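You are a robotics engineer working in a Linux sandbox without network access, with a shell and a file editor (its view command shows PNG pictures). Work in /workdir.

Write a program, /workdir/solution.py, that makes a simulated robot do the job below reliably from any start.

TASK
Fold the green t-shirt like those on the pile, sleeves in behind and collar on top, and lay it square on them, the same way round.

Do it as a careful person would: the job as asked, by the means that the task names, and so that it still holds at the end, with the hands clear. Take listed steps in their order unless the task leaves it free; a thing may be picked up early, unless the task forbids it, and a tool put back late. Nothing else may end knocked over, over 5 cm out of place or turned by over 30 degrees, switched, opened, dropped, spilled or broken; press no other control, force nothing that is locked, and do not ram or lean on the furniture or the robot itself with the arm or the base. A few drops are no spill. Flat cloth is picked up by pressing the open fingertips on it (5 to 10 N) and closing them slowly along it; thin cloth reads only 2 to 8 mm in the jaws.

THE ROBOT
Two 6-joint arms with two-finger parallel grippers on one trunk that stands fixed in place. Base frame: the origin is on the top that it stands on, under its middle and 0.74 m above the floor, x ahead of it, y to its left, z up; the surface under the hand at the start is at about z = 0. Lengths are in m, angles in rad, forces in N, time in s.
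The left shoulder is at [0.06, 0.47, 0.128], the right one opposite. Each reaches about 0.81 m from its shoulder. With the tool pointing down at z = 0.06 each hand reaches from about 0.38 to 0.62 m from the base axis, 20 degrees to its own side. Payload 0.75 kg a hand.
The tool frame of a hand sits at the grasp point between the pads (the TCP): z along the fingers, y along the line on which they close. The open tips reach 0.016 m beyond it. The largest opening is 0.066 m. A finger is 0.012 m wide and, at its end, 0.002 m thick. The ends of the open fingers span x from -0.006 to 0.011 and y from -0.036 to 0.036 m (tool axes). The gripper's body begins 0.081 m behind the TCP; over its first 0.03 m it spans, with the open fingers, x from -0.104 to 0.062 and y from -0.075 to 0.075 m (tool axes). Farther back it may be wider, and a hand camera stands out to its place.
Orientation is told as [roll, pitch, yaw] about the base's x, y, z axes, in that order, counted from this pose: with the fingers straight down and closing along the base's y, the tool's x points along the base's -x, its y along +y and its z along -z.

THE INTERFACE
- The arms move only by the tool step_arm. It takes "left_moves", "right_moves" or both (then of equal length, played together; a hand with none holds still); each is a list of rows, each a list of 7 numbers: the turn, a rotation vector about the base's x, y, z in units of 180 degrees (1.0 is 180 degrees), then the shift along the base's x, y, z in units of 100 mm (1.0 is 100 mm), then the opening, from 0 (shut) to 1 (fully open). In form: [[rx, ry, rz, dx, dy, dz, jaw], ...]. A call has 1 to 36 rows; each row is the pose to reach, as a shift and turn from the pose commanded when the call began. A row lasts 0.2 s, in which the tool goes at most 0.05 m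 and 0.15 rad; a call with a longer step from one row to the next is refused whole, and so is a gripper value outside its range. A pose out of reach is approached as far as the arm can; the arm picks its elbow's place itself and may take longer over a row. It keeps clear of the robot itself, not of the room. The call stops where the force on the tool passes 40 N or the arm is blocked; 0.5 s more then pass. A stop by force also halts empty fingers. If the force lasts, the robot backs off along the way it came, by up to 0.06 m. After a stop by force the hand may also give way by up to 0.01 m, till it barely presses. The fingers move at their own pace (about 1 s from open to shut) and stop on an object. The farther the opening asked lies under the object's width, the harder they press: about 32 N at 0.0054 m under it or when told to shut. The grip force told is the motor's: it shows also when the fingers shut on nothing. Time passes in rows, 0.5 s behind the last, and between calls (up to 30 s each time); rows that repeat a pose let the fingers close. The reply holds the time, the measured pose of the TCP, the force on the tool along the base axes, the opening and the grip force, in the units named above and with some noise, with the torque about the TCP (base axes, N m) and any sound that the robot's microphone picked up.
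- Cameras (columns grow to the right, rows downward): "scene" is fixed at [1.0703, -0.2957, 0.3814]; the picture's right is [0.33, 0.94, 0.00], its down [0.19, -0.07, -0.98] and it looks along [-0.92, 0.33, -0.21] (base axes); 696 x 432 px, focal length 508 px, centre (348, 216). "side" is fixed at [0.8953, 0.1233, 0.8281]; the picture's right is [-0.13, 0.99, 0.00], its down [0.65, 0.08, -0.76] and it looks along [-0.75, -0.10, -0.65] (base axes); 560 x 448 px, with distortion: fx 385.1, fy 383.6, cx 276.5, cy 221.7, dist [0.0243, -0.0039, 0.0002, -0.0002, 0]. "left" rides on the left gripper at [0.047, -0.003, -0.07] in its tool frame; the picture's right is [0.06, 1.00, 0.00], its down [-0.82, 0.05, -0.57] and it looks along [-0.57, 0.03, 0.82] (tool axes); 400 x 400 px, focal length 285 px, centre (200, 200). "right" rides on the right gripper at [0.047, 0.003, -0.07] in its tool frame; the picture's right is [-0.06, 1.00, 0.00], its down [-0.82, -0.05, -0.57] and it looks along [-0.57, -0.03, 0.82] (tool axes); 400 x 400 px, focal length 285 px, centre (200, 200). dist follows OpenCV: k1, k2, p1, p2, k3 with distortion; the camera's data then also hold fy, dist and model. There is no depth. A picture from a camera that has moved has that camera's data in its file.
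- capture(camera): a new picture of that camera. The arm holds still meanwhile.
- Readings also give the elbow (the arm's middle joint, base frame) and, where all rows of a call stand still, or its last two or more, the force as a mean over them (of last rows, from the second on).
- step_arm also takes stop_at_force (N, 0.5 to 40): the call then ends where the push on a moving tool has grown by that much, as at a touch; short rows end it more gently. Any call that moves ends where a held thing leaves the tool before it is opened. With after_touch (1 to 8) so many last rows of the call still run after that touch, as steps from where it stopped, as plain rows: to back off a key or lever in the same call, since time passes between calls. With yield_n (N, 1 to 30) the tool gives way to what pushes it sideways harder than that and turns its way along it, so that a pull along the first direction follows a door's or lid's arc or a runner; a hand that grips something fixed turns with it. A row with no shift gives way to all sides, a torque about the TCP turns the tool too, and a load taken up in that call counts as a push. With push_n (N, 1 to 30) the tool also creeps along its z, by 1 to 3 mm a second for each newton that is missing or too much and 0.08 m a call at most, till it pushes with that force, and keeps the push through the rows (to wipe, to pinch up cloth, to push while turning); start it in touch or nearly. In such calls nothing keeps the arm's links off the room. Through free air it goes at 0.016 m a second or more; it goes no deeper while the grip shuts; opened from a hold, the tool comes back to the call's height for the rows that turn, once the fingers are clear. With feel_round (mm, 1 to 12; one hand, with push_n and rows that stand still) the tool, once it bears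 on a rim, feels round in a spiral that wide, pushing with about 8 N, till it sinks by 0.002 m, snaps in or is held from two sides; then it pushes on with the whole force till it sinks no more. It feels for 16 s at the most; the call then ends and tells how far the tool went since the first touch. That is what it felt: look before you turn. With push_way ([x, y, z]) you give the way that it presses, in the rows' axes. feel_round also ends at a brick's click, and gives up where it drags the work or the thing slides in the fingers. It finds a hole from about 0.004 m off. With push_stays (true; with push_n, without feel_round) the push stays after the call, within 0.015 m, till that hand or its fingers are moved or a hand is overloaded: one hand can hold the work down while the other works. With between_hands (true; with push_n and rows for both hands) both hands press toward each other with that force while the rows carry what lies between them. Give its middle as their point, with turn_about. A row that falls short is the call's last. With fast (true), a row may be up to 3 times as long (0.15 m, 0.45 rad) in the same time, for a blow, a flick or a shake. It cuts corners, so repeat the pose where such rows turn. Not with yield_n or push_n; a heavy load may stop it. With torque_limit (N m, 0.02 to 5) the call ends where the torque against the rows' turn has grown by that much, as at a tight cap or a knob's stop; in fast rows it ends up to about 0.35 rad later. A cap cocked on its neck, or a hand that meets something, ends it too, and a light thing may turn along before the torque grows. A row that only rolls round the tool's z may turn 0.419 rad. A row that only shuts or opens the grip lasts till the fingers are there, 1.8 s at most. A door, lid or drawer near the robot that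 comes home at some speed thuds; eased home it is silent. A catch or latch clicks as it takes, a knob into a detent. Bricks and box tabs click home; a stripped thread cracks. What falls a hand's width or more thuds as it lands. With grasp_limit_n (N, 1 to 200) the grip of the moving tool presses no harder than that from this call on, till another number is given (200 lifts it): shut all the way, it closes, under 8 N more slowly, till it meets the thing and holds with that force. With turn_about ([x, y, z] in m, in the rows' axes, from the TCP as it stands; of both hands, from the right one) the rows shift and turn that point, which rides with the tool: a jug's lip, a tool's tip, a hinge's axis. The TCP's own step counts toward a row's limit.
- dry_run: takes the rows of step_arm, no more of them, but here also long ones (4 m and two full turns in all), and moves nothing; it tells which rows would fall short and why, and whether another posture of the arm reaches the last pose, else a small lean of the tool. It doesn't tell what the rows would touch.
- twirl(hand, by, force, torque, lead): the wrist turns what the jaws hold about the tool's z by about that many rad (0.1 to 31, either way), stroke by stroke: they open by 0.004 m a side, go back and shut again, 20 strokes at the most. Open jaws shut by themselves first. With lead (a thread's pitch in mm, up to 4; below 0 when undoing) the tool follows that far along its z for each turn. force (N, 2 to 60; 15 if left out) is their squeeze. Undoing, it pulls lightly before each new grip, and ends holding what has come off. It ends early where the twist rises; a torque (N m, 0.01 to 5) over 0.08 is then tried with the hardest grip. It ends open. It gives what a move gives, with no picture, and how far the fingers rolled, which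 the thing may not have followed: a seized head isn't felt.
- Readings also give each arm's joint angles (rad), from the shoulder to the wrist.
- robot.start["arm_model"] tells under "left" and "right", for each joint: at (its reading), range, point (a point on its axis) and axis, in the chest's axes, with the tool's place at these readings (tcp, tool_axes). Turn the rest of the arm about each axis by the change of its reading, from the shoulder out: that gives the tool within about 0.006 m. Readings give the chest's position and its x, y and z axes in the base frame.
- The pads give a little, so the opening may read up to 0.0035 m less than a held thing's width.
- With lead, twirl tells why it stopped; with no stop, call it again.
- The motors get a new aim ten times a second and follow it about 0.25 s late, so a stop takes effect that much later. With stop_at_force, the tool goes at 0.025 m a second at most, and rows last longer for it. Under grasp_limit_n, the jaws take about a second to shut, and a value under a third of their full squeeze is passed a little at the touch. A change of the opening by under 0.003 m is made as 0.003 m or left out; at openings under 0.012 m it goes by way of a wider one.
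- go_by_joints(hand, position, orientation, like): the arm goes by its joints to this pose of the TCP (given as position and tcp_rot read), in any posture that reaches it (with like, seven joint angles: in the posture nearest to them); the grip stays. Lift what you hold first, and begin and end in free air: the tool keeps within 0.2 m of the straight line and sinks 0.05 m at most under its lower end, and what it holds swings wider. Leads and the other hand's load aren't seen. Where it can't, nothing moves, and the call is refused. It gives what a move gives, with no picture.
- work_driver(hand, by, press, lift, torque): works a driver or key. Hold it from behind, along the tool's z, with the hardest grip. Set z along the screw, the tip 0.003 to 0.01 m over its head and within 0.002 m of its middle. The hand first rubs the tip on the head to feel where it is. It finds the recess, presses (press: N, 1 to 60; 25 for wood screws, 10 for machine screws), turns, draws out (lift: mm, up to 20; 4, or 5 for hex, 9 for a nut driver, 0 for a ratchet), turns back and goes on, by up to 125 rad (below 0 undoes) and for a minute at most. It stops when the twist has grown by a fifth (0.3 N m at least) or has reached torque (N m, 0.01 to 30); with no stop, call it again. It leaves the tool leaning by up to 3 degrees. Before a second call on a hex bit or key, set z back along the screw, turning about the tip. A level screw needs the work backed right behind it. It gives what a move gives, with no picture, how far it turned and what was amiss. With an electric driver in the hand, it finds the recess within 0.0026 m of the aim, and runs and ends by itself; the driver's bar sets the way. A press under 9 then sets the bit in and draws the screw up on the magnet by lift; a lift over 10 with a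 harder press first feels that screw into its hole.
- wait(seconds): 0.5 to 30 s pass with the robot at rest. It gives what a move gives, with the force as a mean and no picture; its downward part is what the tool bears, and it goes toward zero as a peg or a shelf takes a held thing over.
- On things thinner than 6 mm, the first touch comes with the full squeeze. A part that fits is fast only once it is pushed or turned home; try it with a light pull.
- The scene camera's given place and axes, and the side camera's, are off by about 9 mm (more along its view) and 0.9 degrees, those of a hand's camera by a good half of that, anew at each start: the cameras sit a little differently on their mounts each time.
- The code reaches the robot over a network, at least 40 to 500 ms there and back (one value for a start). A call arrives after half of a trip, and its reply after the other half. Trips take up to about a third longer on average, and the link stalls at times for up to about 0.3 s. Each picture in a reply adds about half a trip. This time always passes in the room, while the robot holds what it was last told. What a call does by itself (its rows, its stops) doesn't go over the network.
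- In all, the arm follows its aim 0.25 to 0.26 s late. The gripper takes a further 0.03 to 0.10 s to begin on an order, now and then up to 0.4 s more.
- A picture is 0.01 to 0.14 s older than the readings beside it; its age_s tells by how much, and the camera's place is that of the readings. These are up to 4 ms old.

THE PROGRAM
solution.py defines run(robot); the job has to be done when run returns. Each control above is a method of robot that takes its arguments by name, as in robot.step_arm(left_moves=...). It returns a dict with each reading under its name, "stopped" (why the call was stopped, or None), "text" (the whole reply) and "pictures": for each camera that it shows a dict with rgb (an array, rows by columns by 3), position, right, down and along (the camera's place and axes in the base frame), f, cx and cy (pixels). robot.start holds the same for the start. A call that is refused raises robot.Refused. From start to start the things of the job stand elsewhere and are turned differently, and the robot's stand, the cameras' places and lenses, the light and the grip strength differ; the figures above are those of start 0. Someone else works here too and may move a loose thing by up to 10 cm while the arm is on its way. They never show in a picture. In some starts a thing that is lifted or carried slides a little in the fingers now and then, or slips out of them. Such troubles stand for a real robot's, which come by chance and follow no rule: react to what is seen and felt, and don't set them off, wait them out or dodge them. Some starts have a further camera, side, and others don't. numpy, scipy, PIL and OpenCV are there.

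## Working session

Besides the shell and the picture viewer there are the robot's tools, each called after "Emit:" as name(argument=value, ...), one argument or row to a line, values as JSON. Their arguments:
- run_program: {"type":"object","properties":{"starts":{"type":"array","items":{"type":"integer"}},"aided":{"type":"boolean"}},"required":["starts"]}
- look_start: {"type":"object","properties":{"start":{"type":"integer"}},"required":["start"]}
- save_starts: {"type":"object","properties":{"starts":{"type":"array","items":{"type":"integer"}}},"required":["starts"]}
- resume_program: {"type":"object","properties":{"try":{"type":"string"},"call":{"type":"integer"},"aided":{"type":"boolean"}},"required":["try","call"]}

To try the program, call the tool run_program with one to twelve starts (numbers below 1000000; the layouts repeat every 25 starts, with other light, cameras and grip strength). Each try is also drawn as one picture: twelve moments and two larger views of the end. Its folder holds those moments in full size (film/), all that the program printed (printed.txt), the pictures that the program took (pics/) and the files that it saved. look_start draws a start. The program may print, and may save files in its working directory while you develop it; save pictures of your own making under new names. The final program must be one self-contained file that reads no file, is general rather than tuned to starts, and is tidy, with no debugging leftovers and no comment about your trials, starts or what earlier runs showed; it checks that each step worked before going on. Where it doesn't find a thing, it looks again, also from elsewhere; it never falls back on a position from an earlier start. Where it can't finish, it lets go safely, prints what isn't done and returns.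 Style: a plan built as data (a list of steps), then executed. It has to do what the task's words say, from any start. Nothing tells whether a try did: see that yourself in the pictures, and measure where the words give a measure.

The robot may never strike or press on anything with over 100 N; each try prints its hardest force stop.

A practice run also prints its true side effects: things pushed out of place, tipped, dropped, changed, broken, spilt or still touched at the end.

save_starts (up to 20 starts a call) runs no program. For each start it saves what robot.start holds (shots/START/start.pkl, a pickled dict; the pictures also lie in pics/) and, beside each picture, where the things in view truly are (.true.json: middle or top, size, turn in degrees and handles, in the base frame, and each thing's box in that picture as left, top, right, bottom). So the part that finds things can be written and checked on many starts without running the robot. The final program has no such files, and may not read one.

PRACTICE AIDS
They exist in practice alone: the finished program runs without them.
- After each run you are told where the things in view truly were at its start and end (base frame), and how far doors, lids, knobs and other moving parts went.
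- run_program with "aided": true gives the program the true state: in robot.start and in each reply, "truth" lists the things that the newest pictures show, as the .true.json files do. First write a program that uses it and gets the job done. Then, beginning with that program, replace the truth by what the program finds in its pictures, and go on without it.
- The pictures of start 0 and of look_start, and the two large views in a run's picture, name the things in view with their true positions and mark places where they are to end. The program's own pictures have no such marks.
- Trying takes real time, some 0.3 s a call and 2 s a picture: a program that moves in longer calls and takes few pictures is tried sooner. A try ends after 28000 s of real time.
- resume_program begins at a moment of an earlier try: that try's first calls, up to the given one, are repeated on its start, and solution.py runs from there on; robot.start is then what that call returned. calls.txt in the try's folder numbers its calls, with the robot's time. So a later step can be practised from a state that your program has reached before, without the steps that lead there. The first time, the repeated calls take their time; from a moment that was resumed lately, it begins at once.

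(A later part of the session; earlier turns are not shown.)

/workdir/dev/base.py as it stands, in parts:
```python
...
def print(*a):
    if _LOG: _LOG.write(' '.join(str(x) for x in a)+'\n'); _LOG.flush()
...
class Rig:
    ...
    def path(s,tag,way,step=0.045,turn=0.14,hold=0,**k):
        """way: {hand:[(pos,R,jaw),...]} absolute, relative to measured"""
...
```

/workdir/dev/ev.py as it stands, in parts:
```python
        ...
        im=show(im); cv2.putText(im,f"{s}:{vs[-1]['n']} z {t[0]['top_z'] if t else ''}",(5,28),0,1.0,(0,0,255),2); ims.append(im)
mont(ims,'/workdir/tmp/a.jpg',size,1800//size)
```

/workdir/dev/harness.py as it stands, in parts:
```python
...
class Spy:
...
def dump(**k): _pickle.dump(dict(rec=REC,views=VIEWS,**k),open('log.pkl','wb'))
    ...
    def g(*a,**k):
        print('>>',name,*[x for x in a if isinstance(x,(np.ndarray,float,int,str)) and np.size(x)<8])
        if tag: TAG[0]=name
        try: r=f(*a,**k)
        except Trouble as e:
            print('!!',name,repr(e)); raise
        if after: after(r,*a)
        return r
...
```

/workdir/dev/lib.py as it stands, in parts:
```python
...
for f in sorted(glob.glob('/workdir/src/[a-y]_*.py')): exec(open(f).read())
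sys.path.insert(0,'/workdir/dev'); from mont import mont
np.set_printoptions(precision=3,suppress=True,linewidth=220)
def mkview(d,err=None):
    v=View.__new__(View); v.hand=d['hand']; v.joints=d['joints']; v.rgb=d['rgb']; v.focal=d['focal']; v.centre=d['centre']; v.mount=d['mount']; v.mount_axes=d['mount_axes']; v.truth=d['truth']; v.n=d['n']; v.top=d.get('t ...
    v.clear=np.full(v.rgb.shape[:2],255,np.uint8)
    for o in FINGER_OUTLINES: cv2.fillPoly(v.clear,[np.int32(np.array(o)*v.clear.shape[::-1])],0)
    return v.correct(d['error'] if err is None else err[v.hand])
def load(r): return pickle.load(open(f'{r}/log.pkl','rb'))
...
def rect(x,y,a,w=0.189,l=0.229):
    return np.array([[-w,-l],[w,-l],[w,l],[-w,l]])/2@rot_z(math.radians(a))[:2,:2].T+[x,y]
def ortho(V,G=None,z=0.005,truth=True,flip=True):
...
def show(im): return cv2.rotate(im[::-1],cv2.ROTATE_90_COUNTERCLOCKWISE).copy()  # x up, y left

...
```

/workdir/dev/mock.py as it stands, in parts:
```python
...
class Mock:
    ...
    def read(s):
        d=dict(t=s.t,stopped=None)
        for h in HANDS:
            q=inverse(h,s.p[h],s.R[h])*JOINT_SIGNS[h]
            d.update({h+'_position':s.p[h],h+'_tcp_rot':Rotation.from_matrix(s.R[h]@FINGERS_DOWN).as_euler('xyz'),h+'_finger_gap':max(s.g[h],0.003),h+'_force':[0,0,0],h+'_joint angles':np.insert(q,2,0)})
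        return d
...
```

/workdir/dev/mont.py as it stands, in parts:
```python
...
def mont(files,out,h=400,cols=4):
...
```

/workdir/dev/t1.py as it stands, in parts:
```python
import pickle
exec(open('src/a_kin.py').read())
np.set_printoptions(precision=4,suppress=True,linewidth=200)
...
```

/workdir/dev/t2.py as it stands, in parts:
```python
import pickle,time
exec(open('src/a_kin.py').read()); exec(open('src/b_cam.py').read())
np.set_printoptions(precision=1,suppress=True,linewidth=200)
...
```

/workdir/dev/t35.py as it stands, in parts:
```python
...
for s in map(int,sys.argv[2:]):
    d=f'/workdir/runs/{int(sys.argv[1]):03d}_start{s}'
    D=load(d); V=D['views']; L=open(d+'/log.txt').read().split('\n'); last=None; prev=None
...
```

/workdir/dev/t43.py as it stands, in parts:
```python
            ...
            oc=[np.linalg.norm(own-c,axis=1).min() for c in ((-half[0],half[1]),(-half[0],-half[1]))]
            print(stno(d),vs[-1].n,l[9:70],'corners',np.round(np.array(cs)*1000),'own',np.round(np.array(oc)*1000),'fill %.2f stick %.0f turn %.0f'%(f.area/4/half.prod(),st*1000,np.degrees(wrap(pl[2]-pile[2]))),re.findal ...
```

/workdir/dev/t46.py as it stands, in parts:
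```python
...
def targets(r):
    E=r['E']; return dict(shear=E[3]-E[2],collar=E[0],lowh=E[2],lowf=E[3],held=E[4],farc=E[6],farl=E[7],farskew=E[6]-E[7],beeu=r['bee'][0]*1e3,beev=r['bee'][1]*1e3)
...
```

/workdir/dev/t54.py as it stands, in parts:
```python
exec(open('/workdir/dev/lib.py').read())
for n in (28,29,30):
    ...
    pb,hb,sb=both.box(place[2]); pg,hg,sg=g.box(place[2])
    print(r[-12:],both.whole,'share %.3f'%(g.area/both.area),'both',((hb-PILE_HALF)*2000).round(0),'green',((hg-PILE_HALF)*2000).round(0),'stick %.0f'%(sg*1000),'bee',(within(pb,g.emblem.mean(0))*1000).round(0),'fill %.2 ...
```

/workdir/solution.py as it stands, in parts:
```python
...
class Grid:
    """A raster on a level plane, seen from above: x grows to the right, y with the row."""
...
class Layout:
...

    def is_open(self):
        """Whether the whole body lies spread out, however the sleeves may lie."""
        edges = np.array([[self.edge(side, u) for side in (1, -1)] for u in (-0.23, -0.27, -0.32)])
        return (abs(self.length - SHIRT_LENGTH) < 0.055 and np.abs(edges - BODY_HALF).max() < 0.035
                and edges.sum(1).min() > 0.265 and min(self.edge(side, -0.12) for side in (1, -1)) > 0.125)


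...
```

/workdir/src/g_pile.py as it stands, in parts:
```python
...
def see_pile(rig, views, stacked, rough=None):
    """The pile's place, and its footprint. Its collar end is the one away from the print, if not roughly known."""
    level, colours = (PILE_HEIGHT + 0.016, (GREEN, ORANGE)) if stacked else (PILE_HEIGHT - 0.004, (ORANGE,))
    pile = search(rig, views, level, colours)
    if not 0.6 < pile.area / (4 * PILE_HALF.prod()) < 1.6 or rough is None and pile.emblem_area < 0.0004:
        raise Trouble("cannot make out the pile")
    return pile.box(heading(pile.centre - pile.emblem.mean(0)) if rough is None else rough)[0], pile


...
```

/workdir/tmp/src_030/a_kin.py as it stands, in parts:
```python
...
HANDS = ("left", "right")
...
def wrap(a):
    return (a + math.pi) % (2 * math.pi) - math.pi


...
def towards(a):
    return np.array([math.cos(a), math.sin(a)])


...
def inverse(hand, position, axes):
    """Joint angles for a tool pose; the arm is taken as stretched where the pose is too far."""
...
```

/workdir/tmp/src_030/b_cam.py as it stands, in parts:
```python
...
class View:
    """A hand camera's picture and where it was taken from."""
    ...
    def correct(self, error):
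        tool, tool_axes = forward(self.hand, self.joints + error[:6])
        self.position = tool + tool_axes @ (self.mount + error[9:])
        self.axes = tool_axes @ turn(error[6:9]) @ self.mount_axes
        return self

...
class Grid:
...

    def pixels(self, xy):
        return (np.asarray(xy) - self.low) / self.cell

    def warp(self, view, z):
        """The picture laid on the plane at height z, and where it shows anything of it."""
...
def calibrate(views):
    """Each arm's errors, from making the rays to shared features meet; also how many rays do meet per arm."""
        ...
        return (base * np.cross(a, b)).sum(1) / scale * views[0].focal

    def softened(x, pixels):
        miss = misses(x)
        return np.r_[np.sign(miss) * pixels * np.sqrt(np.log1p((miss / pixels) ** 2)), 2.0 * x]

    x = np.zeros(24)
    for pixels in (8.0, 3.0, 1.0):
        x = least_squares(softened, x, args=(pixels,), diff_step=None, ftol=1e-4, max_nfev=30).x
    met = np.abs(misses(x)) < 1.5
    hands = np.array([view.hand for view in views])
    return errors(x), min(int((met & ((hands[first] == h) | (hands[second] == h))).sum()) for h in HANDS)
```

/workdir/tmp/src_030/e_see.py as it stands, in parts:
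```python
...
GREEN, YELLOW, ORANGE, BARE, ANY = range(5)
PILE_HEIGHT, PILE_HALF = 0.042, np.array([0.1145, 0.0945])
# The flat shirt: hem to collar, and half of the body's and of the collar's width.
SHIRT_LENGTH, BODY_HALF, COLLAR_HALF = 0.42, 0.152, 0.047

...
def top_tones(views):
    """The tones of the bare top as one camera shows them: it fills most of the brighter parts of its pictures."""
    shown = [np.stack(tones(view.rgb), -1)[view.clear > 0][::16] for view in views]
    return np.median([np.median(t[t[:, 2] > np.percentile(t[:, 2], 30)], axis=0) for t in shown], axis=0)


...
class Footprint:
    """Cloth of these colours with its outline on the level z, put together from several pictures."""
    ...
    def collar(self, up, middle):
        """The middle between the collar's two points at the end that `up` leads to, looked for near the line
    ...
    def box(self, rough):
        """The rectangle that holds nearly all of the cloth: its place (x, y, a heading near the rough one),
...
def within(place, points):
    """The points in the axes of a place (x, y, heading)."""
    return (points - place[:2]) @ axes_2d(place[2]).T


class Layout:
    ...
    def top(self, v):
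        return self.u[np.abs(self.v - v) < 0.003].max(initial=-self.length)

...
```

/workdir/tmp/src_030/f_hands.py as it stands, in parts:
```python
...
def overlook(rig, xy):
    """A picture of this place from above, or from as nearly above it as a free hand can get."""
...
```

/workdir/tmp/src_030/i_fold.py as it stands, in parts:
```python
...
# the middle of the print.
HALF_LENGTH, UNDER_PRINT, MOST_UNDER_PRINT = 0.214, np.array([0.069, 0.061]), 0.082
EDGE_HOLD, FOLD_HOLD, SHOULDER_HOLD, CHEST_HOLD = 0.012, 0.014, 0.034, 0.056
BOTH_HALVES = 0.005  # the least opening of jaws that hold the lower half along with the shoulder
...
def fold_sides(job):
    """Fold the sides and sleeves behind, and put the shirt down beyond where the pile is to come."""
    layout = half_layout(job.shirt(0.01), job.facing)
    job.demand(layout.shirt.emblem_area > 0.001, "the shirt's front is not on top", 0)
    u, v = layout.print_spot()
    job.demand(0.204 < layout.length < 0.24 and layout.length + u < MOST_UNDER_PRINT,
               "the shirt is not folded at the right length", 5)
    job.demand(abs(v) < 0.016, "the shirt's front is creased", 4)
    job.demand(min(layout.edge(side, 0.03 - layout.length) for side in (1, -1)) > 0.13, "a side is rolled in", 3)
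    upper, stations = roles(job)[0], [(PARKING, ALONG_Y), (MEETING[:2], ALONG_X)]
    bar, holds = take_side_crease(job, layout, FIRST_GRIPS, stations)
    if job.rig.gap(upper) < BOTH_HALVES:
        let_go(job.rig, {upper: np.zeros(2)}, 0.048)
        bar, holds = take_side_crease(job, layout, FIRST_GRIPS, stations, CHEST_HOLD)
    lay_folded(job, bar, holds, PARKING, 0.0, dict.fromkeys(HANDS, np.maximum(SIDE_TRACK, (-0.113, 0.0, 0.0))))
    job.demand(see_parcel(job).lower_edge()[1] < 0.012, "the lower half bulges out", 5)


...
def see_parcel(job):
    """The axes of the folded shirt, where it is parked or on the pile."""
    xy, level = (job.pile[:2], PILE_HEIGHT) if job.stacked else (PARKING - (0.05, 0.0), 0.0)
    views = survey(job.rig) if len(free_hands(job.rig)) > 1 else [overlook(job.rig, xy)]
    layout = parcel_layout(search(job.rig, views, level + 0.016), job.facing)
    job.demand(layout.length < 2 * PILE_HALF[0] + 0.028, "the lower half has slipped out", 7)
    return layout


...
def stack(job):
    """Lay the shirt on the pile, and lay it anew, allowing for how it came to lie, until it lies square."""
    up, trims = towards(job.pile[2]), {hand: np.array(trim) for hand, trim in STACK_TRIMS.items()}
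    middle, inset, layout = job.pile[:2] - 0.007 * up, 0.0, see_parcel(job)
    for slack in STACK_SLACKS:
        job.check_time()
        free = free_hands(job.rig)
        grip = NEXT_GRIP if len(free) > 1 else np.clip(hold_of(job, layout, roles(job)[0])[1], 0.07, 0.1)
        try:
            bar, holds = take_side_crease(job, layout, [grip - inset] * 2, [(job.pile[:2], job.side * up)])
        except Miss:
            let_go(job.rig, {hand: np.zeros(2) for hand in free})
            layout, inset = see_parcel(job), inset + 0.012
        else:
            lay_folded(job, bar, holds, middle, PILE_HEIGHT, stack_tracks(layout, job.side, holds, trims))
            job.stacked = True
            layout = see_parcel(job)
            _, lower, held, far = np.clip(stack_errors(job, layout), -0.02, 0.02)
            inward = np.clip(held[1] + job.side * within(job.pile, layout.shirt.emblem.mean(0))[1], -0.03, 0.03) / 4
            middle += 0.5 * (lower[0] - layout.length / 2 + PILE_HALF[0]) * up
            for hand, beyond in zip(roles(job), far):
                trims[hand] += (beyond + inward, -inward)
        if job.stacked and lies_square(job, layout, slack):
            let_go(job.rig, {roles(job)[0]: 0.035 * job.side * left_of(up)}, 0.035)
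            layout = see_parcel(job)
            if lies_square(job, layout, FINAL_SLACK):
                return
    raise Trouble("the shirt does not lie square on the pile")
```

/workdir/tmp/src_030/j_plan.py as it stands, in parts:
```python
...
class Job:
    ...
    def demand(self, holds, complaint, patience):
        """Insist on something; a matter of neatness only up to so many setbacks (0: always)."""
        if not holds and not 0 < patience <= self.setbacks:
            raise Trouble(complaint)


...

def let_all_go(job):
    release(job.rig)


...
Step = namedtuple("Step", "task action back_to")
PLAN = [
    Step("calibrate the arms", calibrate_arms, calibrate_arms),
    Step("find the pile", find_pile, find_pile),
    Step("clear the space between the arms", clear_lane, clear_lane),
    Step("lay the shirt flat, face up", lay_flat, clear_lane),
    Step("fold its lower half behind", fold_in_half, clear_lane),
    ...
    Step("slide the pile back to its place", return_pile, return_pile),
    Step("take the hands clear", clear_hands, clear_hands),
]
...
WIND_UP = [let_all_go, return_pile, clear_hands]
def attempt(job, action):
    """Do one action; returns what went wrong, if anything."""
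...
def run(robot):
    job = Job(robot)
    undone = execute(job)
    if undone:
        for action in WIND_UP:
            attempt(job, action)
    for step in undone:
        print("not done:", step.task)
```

```bash
cd /workdir; python - <<'EOF'
p='src/a_kin.py'; s=open(p).read()
s='''"""Fold the green t-shirt like those on the pile, and lay it square on them.

The arms are calibrated from their own cameras. The crumpled shirt is shaken out and laid flat, face up; its lower
half is folded behind, and then its sides with the sleeves. The pile is slid between the arms, where both hands reach
over it, the shirt is laid on it, and the pile is slid back. PLAN, near the end, lists these steps. Each one sees or
feels whether it has worked, and names the step to go back to if it has not.
"""

'''+s
s=s.replace("diff_step=None, ","")
open(p,'w').write(s)
p='src/b_cam.py'; s=open(p).read()
s=s.replace("diff_step=None, ","")
s=s.replace('''    def pixels(self, xy):
        return (np.asarray(xy) - self.low) / self.cell

''','')
open(p,'w').write(s)
p='dev/lib.py'; s=open(p).read()
s=s.replace("sys.path.insert","Grid.pixels=lambda self,xy:(np.asarray(xy)-self.low)/self.cell\nsys.path.insert",1)
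open(p,'w').write(s)
p='src/e_see.py'; s=open(p).read()
s=s.replace("PILE_HEIGHT, PILE_HALF = 0.042, np.array([0.1145, 0.0945])\n","PILE_HEIGHT, PILE_HALF = 0.042, np.array([0.1145, 0.0945])\nFOLDED_RIM = 0.016  # how high the outline of the folded shirt is over what it lies on\n")
open(p,'w').write(s)
p='src/g_pile.py'; s=open(p).read()
s=s.replace("(PILE_HEIGHT + 0.016, (GREEN, ORANGE))","(PILE_HEIGHT + FOLDED_RIM, (GREEN, ORANGE))")
open(p,'w').write(s)
p='src/i_fold.py'; s=open(p).read()
s=s.replace("level + 0.016), job.facing)","level + FOLDED_RIM), job.facing)")
s=s.replace("= 0.214, np.array([0.069, 0.061]), 0.082","= 0.218, np.array([0.072, 0.064]), 0.085")
s=s.replace("= 0.012, 0.014, 0.034, 0.056","= 0.012, 0.014, 0.035, 0.058")
s=s.replace("0.204 < layout.length < 0.24 and","0.208 < layout.length < 0.243 and")
s=s.replace("job.pile[:2] - 0.007 * up","job.pile[:2] - 0.005 * up")
open(p,'w').write(s)
p='src/j_plan.py'; s=open(p).read()
s=s.replace('''def let_all_go(job):''','''def check_stack(job):
    """See that the shirt still covers the pile and has its size, with nothing sticking out."""
    both = see_pile(job.rig, [overlook(job.rig, job.pile[:2])], True, job.pile[2])[1]
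    shirt = Footprint(both.views, PILE_HEIGHT + FOLDED_RIM)
    job.demand(shirt.area > 0.88 * both.area, "the shirt has shifted on the pile", 0)
    _, half, beyond = shirt.box(job.pile[2])
    job.demand(2 * np.abs(half - PILE_HALF).max() < 0.028 and beyond < 0.018, "the shirt has lost its shape", 0)


def let_all_go(job):''')
s=s.replace('''    Step("take the hands clear"''','''    Step("see the shirt lie square on the pile in its place", check_stack, check_stack),
    Step("take the hands clear"''')
s=s.replace('''    if undone:
        for action in WIND_UP:
            attempt(job, action)
    for step in undone:
        print("not done:", step.task)''','''    made_up = [action for action in WIND_UP if undone and attempt(job, action) is None]
    for step in undone:
        if step.action not in made_up:
            print("not done:", step.task)''')
open(p,'w').write(s)
EOF
grep -n "\.pixels(" src/*.py; awk 'length>120{print FILENAME": "FNR": "length}' src/*.py; sed -n 1,60p dev/mockrun.py; dev/mk.sh dev/e8.py dev/c1.py; for k in 1 2; do OMP_NUM_THREADS=1 timeout 280 python dev/mockrun.py $k | tail -3; grep -n "setback\|CRASH\|not done\|^END\|DEMAND" tmp/log.txt | cut -c1-170 | head -14; done
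```

```text
import os,sys; os.chdir('/workdir/tmp')
src=open('/workdir/dev/mock.py').read().split('\n',1)[1]
exec(open('/workdir/solution.py').read()); exec(src); VERB=False
F=int(sys.argv[1]); HOME=np.array([0.307,0.483,3.16]) if F==2 else np.array([0.293,-0.383,0.02]); STATE=dict(pile=HOME); ST=3 if F==2 else 94
if 'ERRS' in globals(): ERRS[ST]={h:[0]*12 for h in HANDS}
def tour(rig): return []
def top_tones(v): return PLAIN_TOP
def calibrate(v): return {h:np.zeros(12) for h in HANDS},500
def bee(f,pl,u=-0.14): f.emblem=(pl[:2]+u*towards(pl[2]))[None]; f.emblem_area=0.003; return f
def pilefoot(pl): return bee(foot(PARCEL,pl),pl,-0.03)
_fp=first_push
def first_push(*a):
    p=_fp(*a)
    if p: STATE['pile']=pushed(a[0],p)
    return p
_FP=Footprint
def scene():
    t=TAG[0]; STATE[t]=STATE.get(t,0)+1; a=math.pi*(F==2); place=np.r_[0.18 if F==2 else 0.565,0,a]
    if t in('clear_lane',''): return foot(PARCEL,np.r_[0.3,0,0.5])
    if t=='spread_by_ends': return foot(sym([(0.13,0.08),(-0.13,0.24)]),np.r_[0.33,0,0.1])
    if t=='spread_again': return foot(FLAT,place)
    if t=='lay_by_hem' or t=='fold_in_half': return bee(foot(FLAT,place),place)
    if t=='fold_sides' and STATE[t]==1: pl=np.r_[np.array([0.315,0])-0.04*(3-2*F)*left_of(towards(a))+0.111*towards(a),a]; return bee(foot(HALFF,pl),pl)
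    return pilefoot(np.r_[PARKING,(3-2*F)*math.pi/2])
def FP(views,z=0.006,colours=(GREEN,)):
    if ORANGE in colours or z>0.052: f=pilefoot(STATE['pile']+[0,0.017*(TAG[0]=='stack'),0]); f.views=views; return f
    f=scene() if len(views)>1 or TAG[0] in('stack','fold_sides') else foot(PARCEL,np.r_[0.33,0,0.5]); f.views=views; return f
class Footprint(_FP):
    def __new__(cls,*a,**k): return FP(*a,**k) if a else object.__new__(_FP)
run(Mock())
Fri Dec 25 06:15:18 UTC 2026
4:CRASH Traceback (most recent call last):
25:END 3.5 0.03734540939331055
4:CRASH Traceback (most recent call last):
25:END 3.5 0.05068564414978027
```

```bash
cd /workdir; sed -n 4,25p tmp/log.txt; sed -i '3s/^/Grid.pixels=lambda self,xy:(np.asarray(xy)-self.low)\/self.cell; /' dev/mockrun.py; python - <<'EOF'
s=open('/workdir/dev/mockrun.py').read()
s=s.replace("Grid.pixels=lambda self,xy:(np.asarray(xy)-self.low)/self.cell; exec(open('/workdir/solution.py').read()); exec(src)","exec(open('/workdir/solution.py').read()); Grid.pixels=lambda self,xy:(np.asarray(xy)-self.low)/self.cell; exec(src)")
open('/workdir/dev/mockrun.py','w').write(s)
EOF
for k in 1 2; do OMP_NUM_THREADS=1 timeout 280 python dev/mockrun.py $k | tail -3; grep -n "setback\|CRASH\|not done\|^END\|DEMAND" tmp/log.txt | cut -c1-170 | head -14; done
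```

```text
CRASH Traceback (most recent call last):
  File "<string>", line 1640, in run
  File "<string>", line 1546, in run
  File "<string>", line 1530, in execute
  File "<string>", line 1519, in attempt
  File "<string>", line 1450, in find_pile
  File "<string>", line 1600, in g
  File "<string>", line 890, in see_pile
  File "<string>", line 748, in search
  File "/workdir/dev/mockrun.py", line 29, in __new__
    def __new__(cls,*a,**k): return FP(*a,**k) if a else object.__new__(_FP)
                                    ~~^^^^^^^^
  File "/workdir/dev/mockrun.py", line 26, in FP
    if ORANGE in colours or z>0.052: f=pilefoot(STATE['pile']+[0,0.017*(TAG[0]=='stack'),0]); f.views=views; return f
                                       ~~~~~~~~^^^^^^^^^^^^^^^^^^^^^^^^^^^^^^^^^^^^^^^^^^^^^
  File "/workdir/dev/mockrun.py", line 10, in pilefoot
    def pilefoot(pl): return bee(foot(PARCEL,pl),pl,-0.03)
                                 ~~~~^^^^^^^^^^^
  File "<string>", line 38, in foot
AttributeError: 'Grid' object has no attribute 'pixels'

END 3.5 0.05068564414978027
354:END 309.30000000000007 2.8395206928253174
355:END 326.3 2.9340038299560547
```

```bash
cd /workdir; cat src/[a-y]_*.py > solution.py; python - <<'EOF'
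import ast,re,collections
s=open('solution.py').read(); t=ast.parse(s)
names=set()
for n in ast.walk(t):
    if isinstance(n,(ast.FunctionDef,ast.ClassDef)): names.add(n.name)
for n in t.body:
    if isinstance(n,ast.Assign):
        for x in ast.walk(n.targets[0]):
            if isinstance(x,ast.Name): names.add(x.id)
for n in ast.walk(t):
    if isinstance(n,ast.Attribute) and isinstance(n.ctx,ast.Store): names.add(n.attr)
print([n for n in sorted(names) if len(re.findall(r'\b'+n+r'\b',s))<2])
print(len(s.splitlines()), 'open(' in s.replace('is_open(',''), 'truth' in s)
EOF
grep -n "print(" solution.py; rm -rf tmp/src_031; cp -r src tmp/src_031; cp solution.py tmp/solution_031.py
```

```text
['BARE']
1550 False False
680:    def through_print(up):
687:    slope = through_print(towards(place[2])).lower_edge()[0]
688:    return through_print(towards(place[2] - np.clip(slope / 2, -0.1, 0.1)))
748:    cloth = Footprint(views, z, colours)
753:        cloth = Footprint(cloth.views + [overlook(rig, spot)], z, colours)
1071:        trail = Footprint([rig.look(free)])
1484:    shirt = Footprint(both.views, PILE_HEIGHT + FOLDED_RIM)
1534:        print(f"setback in '{step.task}': {trouble}")
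1550:            print("not done:", step.task)
```

Emit:
run_program(
  starts=[187,188,189,190,191,192,193,194,195,196,197,198],
)

```text
start 187: the program ran to its end; ended at 389 s after 194 calls; force stops 0; side effects: none; picture: runs/031_start187/film.png
truly, at the start (base frame, m): green t-shirt middle [0.37, -0.149, 0.029], its own corners (two of the hem, then the upper outer ends) [[0.418, -0.135, 0.001], [0.369, -0.137, 0.001], [0.311, -0.075, 0.002], [0.397, -0.249, 0.005]], the middle of its top edge [0.321, -0.176, 0.002], 21% lying open
truly, at the end (base frame, m): green t-shirt middle [0.424, 0.485, 0.053], its own corners (two of the hem, then the upper outer ends) [[0.351, 0.476, 0.043], [0.33, 0.523, 0.043], [0.4, 0.454, 0.057], [0.418, 0.504, 0.042]], the middle of its top edge [0.306, 0.494, 0.044], 29% lying open; folded t-shirt middle [0.41, 0.488, 0.031], turned 93.0 degrees; folded t-shirt middle [0.408, 0.487, 0.01], turned 91.0 degrees

start 188: the program ran to its end; ended at 365 s after 175 calls; force stops 0; side effects: none; picture: runs/031_start188/film.png
truly, at the start (base frame, m): green t-shirt middle [0.167, 0.055, 0.029], its own corners (two of the hem, then the upper outer ends) [[0.134, 0.018, 0.001], [0.174, 0.044, 0.001], [0.256, 0.022, 0.002], [0.092, 0.126, 0.005]], the middle of its top edge [0.195, 0.103, 0.002], 22% lying open; folded t-shirt middle [0.549, -0.417, 0.031], turned -44.0 degrees
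truly, at the end (base frame, m): green t-shirt middle [0.543, -0.411, 0.056], its own corners (two of the hem, then the upper outer ends) [[0.562, -0.285, 0.043], [0.567, -0.353, 0.052], [0.567, -0.383, 0.05], [0.561, -0.416, 0.066]], the middle of its top edge [0.636, -0.338, 0.043], 29% lying open; folded t-shirt middle [0.552, -0.403, 0.031], turned -51.0 degrees; folded t-shirt middle [0.551, -0.407, 0.01], turned -51.0 degrees

start 189: the program ran to its end; ended at 345 s after 175 calls; force stops 0; side effects: none; picture: runs/031_start189/film.png
truly, at the start (base frame, m): green t-shirt middle [0.278, 0.267, 0.029], its own corners (two of the hem, then the upper outer ends) [[0.238, 0.239, 0.001], [0.283, 0.255, 0.001], [0.357, 0.214, 0.002], [0.222, 0.353, 0.005]], the middle of its top edge [0.317, 0.307, 0.002], 22% lying open; folded t-shirt middle [0.293, -0.383, 0.031], turned -89.0 degrees; folded t-shirt middle [0.291, -0.38, 0.01], turned -91.0 degrees
truly, at the end (base frame, m): green t-shirt middle [0.312, -0.382, 0.054], its own corners (two of the hem, then the upper outer ends) [[0.409, -0.33, 0.043], [0.388, -0.387, 0.051], [0.365, -0.366, 0.042], [0.338, -0.409, 0.052]], the middle of its top edge [0.423, -0.385, 0.043], 28% lying open; folded t-shirt middle [0.318, -0.385, 0.031], turned -96.0 degrees; folded t-shirt middle [0.317, -0.386, 0.01], turned -94.0 degrees

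start 190: the program ran to its end; ended at 478 s after 222 calls; force stops 0; side effects: none; picture: runs/031_start190/film.png
truly, at the start (base frame, m): green t-shirt middle [0.184, 0.008, 0.029], its own corners (two of the hem, then the upper outer ends) [[0.151, -0.03, 0.001], [0.191, -0.002, 0.001], [0.273, -0.023, 0.002], [0.107, 0.078, 0.005]], the middle of its top edge [0.212, 0.057, 0.002], 22% lying open; folded t-shirt middle [0.549, -0.417, 0.031], turned -44.0 degrees; folded t-shirt middle [0.545, -0.416, 0.01], turned -46.0 degrees
truly, at the end (base frame, m): green t-shirt middle [0.555, -0.439, 0.053], its own corners (two of the hem, then the upper outer ends) [[0.591, -0.363, 0.043], [0.626, -0.396, 0.045], [0.577, -0.391, 0.042], [0.598, -0.458, 0.051]], the middle of its top edge [0.63, -0.345, 0.043], 29% lying open; folded t-shirt middle [0.559, -0.429, 0.031], turned -50.0 degrees; folded t-shirt middle [0.555, -0.436, 0.01], turned -50.0 degrees

start 191: the program ran to its end; ended at 387 s after 187 calls; force stops 0; side effects: none; picture: runs/031_start191/film.png
truly, at the start (base frame, m): green t-shirt middle [0.349, 0.226, 0.029], its own corners (two of the hem, then the upper outer ends) [[0.302, 0.211, 0.001], [0.35, 0.214, 0.001], [0.409, 0.153, 0.002], [0.32, 0.325, 0.005]], the middle of its top edge [0.398, 0.254, 0.002], 22% lying open; folded t-shirt middle [0.293, -0.383, 0.031], turned -89.0 degrees; folded t-shirt middle [0.291, -0.38, 0.01], turned -91.0 degrees
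truly, at the end (base frame, m): green t-shirt middle [0.301, -0.383, 0.054], its own corners (two of the hem, then the upper outer ends) [[0.385, -0.338, 0.043], [0.393, -0.393, 0.047], [0.364, -0.356, 0.045], [0.299, -0.418, 0.061]], the middle of its top edge [0.413, -0.367, 0.043], 29% lying open; folded t-shirt middle [0.312, -0.382, 0.031], turned -93.0 degrees; folded t-shirt middle [0.309, -0.384, 0.01], turned -93.0 degrees

start 192: the program ran to its end; ended at 401 s after 196 calls; force stops 0; side effects: none; picture: runs/031_start192/film.png
truly, at the start (base frame, m): green t-shirt middle [0.407, -0.14, 0.029], its own corners (two of the hem, then the upper outer ends) [[0.455, -0.148, 0.001], [0.411, -0.129, 0.001], [0.386, -0.048, 0.002], [0.388, -0.242, 0.005]], the middle of its top edge [0.35, -0.143, 0.002], 22% lying open
truly, at the end (base frame, m): green t-shirt middle [0.417, 0.488, 0.053], its own corners (two of the hem, then the upper outer ends) [[0.333, 0.476, 0.043], [0.318, 0.512, 0.043], [0.376, 0.517, 0.048], [0.436, 0.5, 0.043]], the middle of its top edge [0.304, 0.49, 0.047], 29% lying open; folded t-shirt middle [0.402, 0.491, 0.031], turned 83.0 degrees

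start 193: the program ran to its end; ended at 606 s after 272 calls; force stops 0; side effects: none; picture: runs/031_start193/film.png
truly, at the start (base frame, m): green t-shirt middle [0.39, 0.235, 0.029], its own corners (two of the hem, then the upper outer ends) [[0.342, 0.221, 0.001], [0.391, 0.223, 0.001], [0.449, 0.161, 0.002], [0.363, 0.335, 0.005]], the middle of its top edge [0.439, 0.262, 0.002], 21% lying open; folded t-shirt middle [0.343, -0.433, 0.031], turned -89.0 degrees; folded t-shirt middle [0.341, -0.43, 0.01], turned -91.0 degrees
truly, at the end (base frame, m): green t-shirt middle [0.341, -0.445, 0.055], its own corners (two of the hem, then the upper outer ends) [[0.444, -0.367, 0.044], [0.396, -0.463, 0.051], [0.376, -0.482, 0.043], [0.379, -0.469, 0.063]], the middle of its top edge [0.463, -0.444, 0.043], 31% lying open; folded t-shirt middle [0.351, -0.445, 0.031], turned -101.0 degrees; folded t-shirt middle [0.351, -0.443, 0.01], turned -96.0 degrees

start 194: the program ran to its end; ended at 419 s after 204 calls; force stops 0; side effects: none; picture: runs/031_start194/film.png
truly, at the start (base frame, m): green t-shirt middle [0.35, 0.258, 0.029], its own corners (two of the hem, then the upper outer ends) [[0.302, 0.248, 0.001], [0.35, 0.245, 0.001], [0.402, 0.179, 0.002], [0.332, 0.36, 0.005]], the middle of its top edge [0.402, 0.28, 0.002], 22% lying open; folded t-shirt middle [0.293, -0.383, 0.031], turned -89.0 degrees; folded t-shirt middle [0.291, -0.38, 0.01], turned -91.0 degrees
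truly, at the end (base frame, m): green t-shirt middle [0.312, -0.386, 0.055], its own corners (two of the hem, then the upper outer ends) [[0.419, -0.333, 0.046], [0.377, -0.385, 0.045], [0.355, -0.363, 0.043], [0.327, -0.416, 0.063]], the middle of its top edge [0.419, -0.389, 0.046], 28% lying open; folded t-shirt middle [0.32, -0.383, 0.031], turned -95.0 degrees; folded t-shirt middle [0.317, -0.386, 0.01], turned -95.0 degrees

start 195: the program ran to its end; ended at 587 s after 273 calls; force stops 0; side effects: none; picture: runs/031_start195/film.png
truly, at the start (base frame, m): green t-shirt middle [0.413, 0.197, 0.029], its own corners (two of the hem, then the upper outer ends) [[0.366, 0.182, 0.001], [0.414, 0.185, 0.001], [0.474, 0.125, 0.002], [0.382, 0.296, 0.005]], the middle of its top edge [0.461, 0.225, 0.002], 22% lying open; folded t-shirt middle [0.343, -0.433, 0.031], turned -89.0 degrees; folded t-shirt middle [0.341, -0.43, 0.01], turned -91.0 degrees
truly, at the end (base frame, m): green t-shirt middle [0.324, -0.453, 0.055], its own corners (two of the hem, then the upper outer ends) [[0.419, -0.411, 0.043], [0.399, -0.462, 0.047], [0.375, -0.434, 0.043], [0.347, -0.496, 0.065]], the middle of its top edge [0.436, -0.437, 0.043], 28% lying open; folded t-shirt middle [0.336, -0.445, 0.031], turned -86.0 degrees; folded t-shirt middle [0.34, -0.442, 0.01], turned -87.0 degrees

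start 196: the program ran to its end; ended at 424 s after 202 calls; force stops 0; side effects: none; picture: runs/031_start196/film.png
truly, at the start (base frame, m): green t-shirt middle [0.321, -0.133, 0.029], its own corners (two of the hem, then the upper outer ends) [[0.37, -0.138, 0.001], [0.325, -0.121, 0.001], [0.295, -0.042, 0.002], [0.308, -0.236, 0.005]], the middle of its top edge [0.265, -0.139, 0.002], 22% lying open; folded t-shirt middle [0.307, 0.483, 0.031], turned 91.0 degrees; folded t-shirt middle [0.309, 0.48, 0.01], turned 89.0 degrees
truly, at the end (base frame, m): green t-shirt middle [0.331, 0.488, 0.053], its own corners (two of the hem, then the upper outer ends) [[0.26, 0.458, 0.043], [0.233, 0.503, 0.043], [0.31, 0.467, 0.052], [0.323, 0.527, 0.043]], the middle of its top edge [0.207, 0.48, 0.043], 29% lying open; folded t-shirt middle [0.321, 0.488, 0.031], turned 94.0 degrees; folded t-shirt middle [0.318, 0.485, 0.01], turned 93.0 degrees

start 197: the program ran to its end; ended at 782 s after 346 calls; force stops 0; side effects: none; picture: runs/031_start197/film.png
truly, at the start (base frame, m): green t-shirt middle [0.14, 0.085, 0.029], its own corners (two of the hem, then the upper outer ends) [[0.111, 0.046, 0.001], [0.148, 0.076, 0.001], [0.231, 0.061, 0.002], [0.059, 0.149, 0.005]], the middle of its top edge [0.164, 0.136, 0.002], 22% lying open
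truly, at the end (base frame, m): green t-shirt middle [0.545, -0.43, 0.054], its own corners (two of the hem, then the upper outer ends) [[0.588, -0.351, 0.043], [0.591, -0.384, 0.047], [0.546, -0.382, 0.043], [0.578, -0.448, 0.058]], the middle of its top edge [0.62, -0.337, 0.043], 29% lying open; folded t-shirt middle [0.556, -0.409, 0.031], turned -44.0 degrees; folded t-shirt middle [0.557, -0.412, 0.01], turned -46.0 degrees

start 198: the program ran to its end; ended at 420 s after 212 calls; force stops 0; side effects: none; picture: runs/031_start198/film.png
truly, at the start (base frame, m): green t-shirt middle [0.398, 0.179, 0.029], its own corners (two of the hem, then the upper outer ends) [[0.348, 0.18, 0.001], [0.395, 0.167, 0.001], [0.431, 0.09, 0.002], [0.403, 0.282, 0.005]], the middle of its top edge [0.453, 0.189, 0.002], 22% lying open; folded t-shirt middle [0.343, -0.433, 0.031], turned -89.0 degrees; folded t-shirt middle [0.341, -0.43, 0.01], turned -91.0 degrees
truly, at the end (base frame, m): green t-shirt middle [0.321, -0.445, 0.055], its own corners (two of the hem, then the upper outer ends) [[0.404, -0.356, 0.043], [0.376, -0.415, 0.047], [0.368, -0.442, 0.051], [0.329, -0.469, 0.067]], the middle of its top edge [0.43, -0.42, 0.044], 28% lying open; folded t-shirt middle [0.326, -0.446, 0.031], turned -77.0 degrees; folded t-shirt middle [0.329, -0.438, 0.01], turned -78.0 degrees
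setback in 'slide the pile back to its place': an arm could not get where it had to go
setback in 'slide the pile back to its place': an arm could not get where it had to go
setback in 'slide the pile back to its place': an arm could not get where it had to go
```

```bash
cd /workdir; head runs/031_start*/printed.txt; ls runs/031_start198 runs/031_start198/film; ls runs/031_start198/pics | tail -8; cat runs/031_start198/pics/$(ls runs/031_start198/pics | grep json | tail -1); tail -50 runs/031_start198/calls.txt | cut -c1-200
```

```text
==> runs/031_start187/printed.txt <==

==> runs/031_start188/printed.txt <==

==> runs/031_start189/printed.txt <==

==> runs/031_start190/printed.txt <==

==> runs/031_start191/printed.txt <==

==> runs/031_start192/printed.txt <==

==> runs/031_start193/printed.txt <==

==> runs/031_start194/printed.txt <==

==> runs/031_start195/printed.txt <==

==> runs/031_start196/printed.txt <==

==> runs/031_start197/printed.txt <==

==> runs/031_start198/printed.txt <==
setback in 'slide the pile back to its place': an arm could not get where it had to go
setback in 'slide the pile back to its place': an arm could not get where it had to go
setback in 'slide the pile back to its place': an arm could not get where it had to go
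runs/031_start198:
calls.txt
film
film.png
pics
printed.txt
solution.py

runs/031_start198/film:
00_0s.png
01_18s.png
02_43s.png
03_72s.png
04_96s.png
05_123s.png
06_145s.png
07_192s.png
08_237s.png
09_288s.png
10_364s.png
11_420s.png
229_right.json
229_right.png
238_right.json
238_right.png
245_right.json
245_right.png
247_right.json
247_right.png
{"position": [0.329, -0.4472, 0.533], "right": [-0.1419, -0.9863, -0.084], "down": [-0.9804, 0.1517, -0.1258], "along": [0.1368, 0.0645, -0.9885], "f": 285.3, "cx": 200.0, "cy": 200.0, "age_s": 0.085}163 335.1 s capture
164 338.6 s step_arm
165 339.9 s step_arm
166 344.2 s step_arm
167 346.1 s step_arm
168 348.2 s step_arm
169 351.7 s step_arm
170 351.9 s capture
171 355.5 s step_arm
172 356.8 s step_arm
173 360.3 s step_arm
174 362.0 s step_arm
175 364.1 s step_arm
176 364.2 s capture
177 368.0 s step_arm
178 369.1 s step_arm
179 369.9 s step_arm
180 370.8 s step_arm
181 371.7 s step_arm
182 372.9 s step_arm
183 374.0 s step_arm
184 376.7 s step_arm
185 376.8 s capture
186 380.5 s step_arm
187 381.6 s step_arm
188 382.4 s step_arm
189 383.3 s step_arm
190 384.2 s step_arm
191 385.4 s step_arm
192 386.5 s step_arm
193 389.2 s step_arm
194 389.4 s capture
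195 393.1 s step_arm
196 394.4 s step_arm
197 395.4 s step_arm
198 396.3 s step_arm
199 397.2 s step_arm
200 398.5 s step_arm
201 399.6 s step_arm
202 402.4 s step_arm
203 402.6 s capture
204 406.5 s step_arm
205 407.7 s step_arm
206 410.2 s step_arm
207 412.1 s step_arm
208 415.2 s step_arm
209 415.4 s capture
210 416.6 s step_arm
211 416.8 s capture
212 420.0 s step_arm
```

View /workdir/runs/031_start198/film.png

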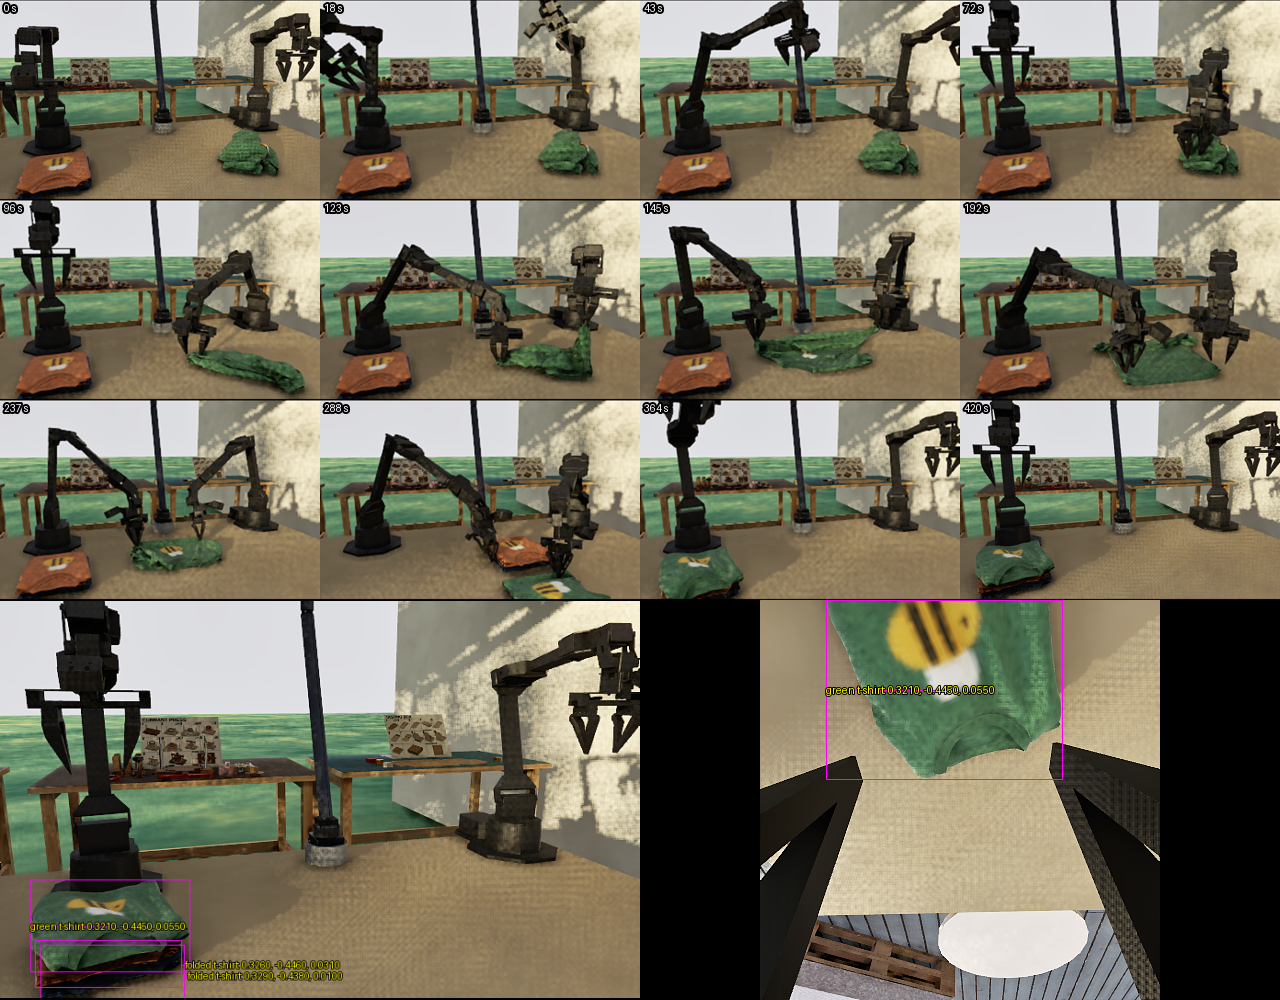

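```bash
cd /workdir; cat > dev/tidy.py <<'EOF'
exec(open('/workdir/dev/lib.py').read())
from PIL import Image
_D=load('/workdir/runs/030_start175'); MOUNT={v['hand']:(v['mount'],v['mount_axes']) for v in _D['views']}
def tidy_views(r):
    fs=sorted(glob.glob(r+'/pics/*.json'),key=lambda f:int(os.path.basename(f).split('_')[0])); V=[]
    for f in fs:
        n,hand=os.path.basename(f)[:-5].split('_')[:2]
        if hand not in HANDS or int(n)==0 or 'true' in f: continue
        j=json.load(open(f)); j['rgb']=np.array(Image.open(f[:-5]+'.png').convert('RGB'))
        ax=np.column_stack([j[k] for k in ('right','down','along')])@MOUNT[hand][1].T
        v=View(hand,j,inverse(hand,np.array(j['position'])-ax@MOUNT[hand][0],ax)); v.n=int(n); v.truth=None; V.append(v)
    c=r+'/cal.pkl'.replace('/','_',0)
    c='/workdir/tmp/cal_'+os.path.basename(r)+'.pkl'
    if not os.path.exists(c): pickle.dump(calibrate(V[:28]),open(c,'wb'))
    err,m=pickle.load(open(c,'rb')); top={h:top_tones([v for v in V[:28] if v.hand==h]) for h in HANDS}
    for v in V: v.top=top[v.hand]; v.correct(err[v.hand])
    return V,m
EOF
cat > dev/t55.py <<'EOF'
exec(open('/workdir/dev/tidy.py').read())
# end states of a tidy batch; args: run, then start:x:y:yaw of the true top slab
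ims=[]
for a in sys.argv[2:]:
    s,x,y,yaw=a.split(':'); x,y,yaw=float(x),float(y),float(yaw); r=f'/workdir/runs/{int(sys.argv[1]):03d}_start{s}'
    V,m=tidy_views(r); v=V[-1]; g=Footprint([v],0.058); place=np.r_[x,y,np.radians(yaw+90)]
    pg,hg,sg=g.box(place[2]); o=within(place,g.outline); c=within(place,pg[:2])
    edges=np.array([c[0]+hg[0]-PILE_HALF[0],-c[0]+hg[0]-PILE_HALF[0],c[1]+hg[1]-PILE_HALF[1],-c[1]+hg[1]-PILE_HALF[1]])
    col=g.collar(towards(pg[2]),pg[:2])
    print(s,'pics',len(V),'m',m,'size',((hg-PILE_HALF)*2000).round(0),'edges',(edges*1000).round(0),'turn %.0f'%np.degrees(wrap(pg[2]-place[2])),'stick %.0f'%(sg*1000),'beyond pile %.0f'%((np.abs(o)-PILE_HALF).max()*1000),'collar v %.0f'%(within(pg,col)[1]*1000),'bee',(within(pg,g.emblem.mean(0))*1000).round(0),'fill %.2f'%(g.area/4/hg.prod()))
    G=Grid(g.centre-0.17,g.centre+0.17,0.17/250); im,_=ortho([v],G,0.058,truth=False)
    cv2.polylines(im,[np.int32(G.pixels(rect(x,y,yaw)))],True,(255,0,0),1); im=show(im); cv2.putText(im,s,(5,28),0,1.0,(0,0,255),2); ims.append(im)
mont(ims,'/workdir/tmp/a.jpg',400,4)
EOF
time python dev/t55.py 31 187:0.41:0.488:93 188:0.552:-0.403:-51 189:0.318:-0.385:-96 190:0.559:-0.429:-50 191:0.312:-0.382:-93 192:0.402:0.491:83 193:0.351:-0.445:-101 194:0.32:-0.383:-95 195:0.336:-0.445:-86 196:0.321:0.488:94 197:0.556:-0.409:-44 198:0.326:-0.446:-77
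```

```text
187 pics 54 m 505 size [-11.   2.] edges [-12.   1.  -2.   4.] turn -0 stick 9 beyond pile 12 collar v -5 bee [-39.  -3.] fill 0.99
188 pics 51 m 639 size [-10.  -3.] edges [-18.   8.  -5.   3.] turn 2 stick 11 beyond pile 12 collar v -3 bee [-41.  -5.] fill 0.98
189 pics 52 m 777 size [-20.  -8.] edges [-16.  -4.  -1.  -6.] turn 6 stick 9 beyond pile 10 collar v -1 bee [-33.  -2.] fill 1.00
190 pics 59 m 965 size [-9.  1.] edges [-7. -2.  0.  0.] turn 5 stick 9 beyond pile 12 collar v 14 bee [-36.   3.] fill 1.00
191 pics 53 m 587 size [-7. -0.] edges [-11.   4.  -1.   1.] turn 4 stick 10 beyond pile 16 collar v 12 bee [-38.  -3.] fill 0.98
192 pics 54 m 444 size [-17.   8.] edges [-25.   8.   3.   5.] turn 2 stick 11 beyond pile 21 collar v 13 bee [-35.   3.] fill 0.98
193 pics 66 m 591 size [-6. 10.] edges [-10.   4.   4.   6.] turn 6 stick 9 beyond pile 14 collar v 13 bee [-37.  14.] fill 0.98
194 pics 56 m 378 size [-19.  -1.] edges [-11.  -7.  -1.  -1.] turn 5 stick 9 beyond pile 14 collar v -9 bee [-36.  -0.] fill 0.99
195 pics 63 m 414 size [-18. -10.] edges [-14.  -4.  -8.  -2.] turn 2 stick 9 beyond pile 3 collar v 4 bee [-39.   7.] fill 1.00
196 pics 55 m 508 size [-6. -1.] edges [  6. -12.  -2.   2.] turn 1 stick 9 beyond pile 15 collar v -1 bee [-35.   4.] fill 1.00
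197 pics 74 m 622 size [-19.   2.] edges [ -9. -10.  -6.   8.] turn 2 stick 10 beyond pile 14 collar v 4 bee [-36.   5.] fill 1.00
198 pics 55 m 490 size [-17.  -5.] edges [ -8. -10.  -3.  -2.] turn 4 stick 7 beyond pile 2 collar v -6 bee [-34.  -6.] fill 0.99
real	2m1.104s
user	1m55.415s
sys	0m21.530s
```

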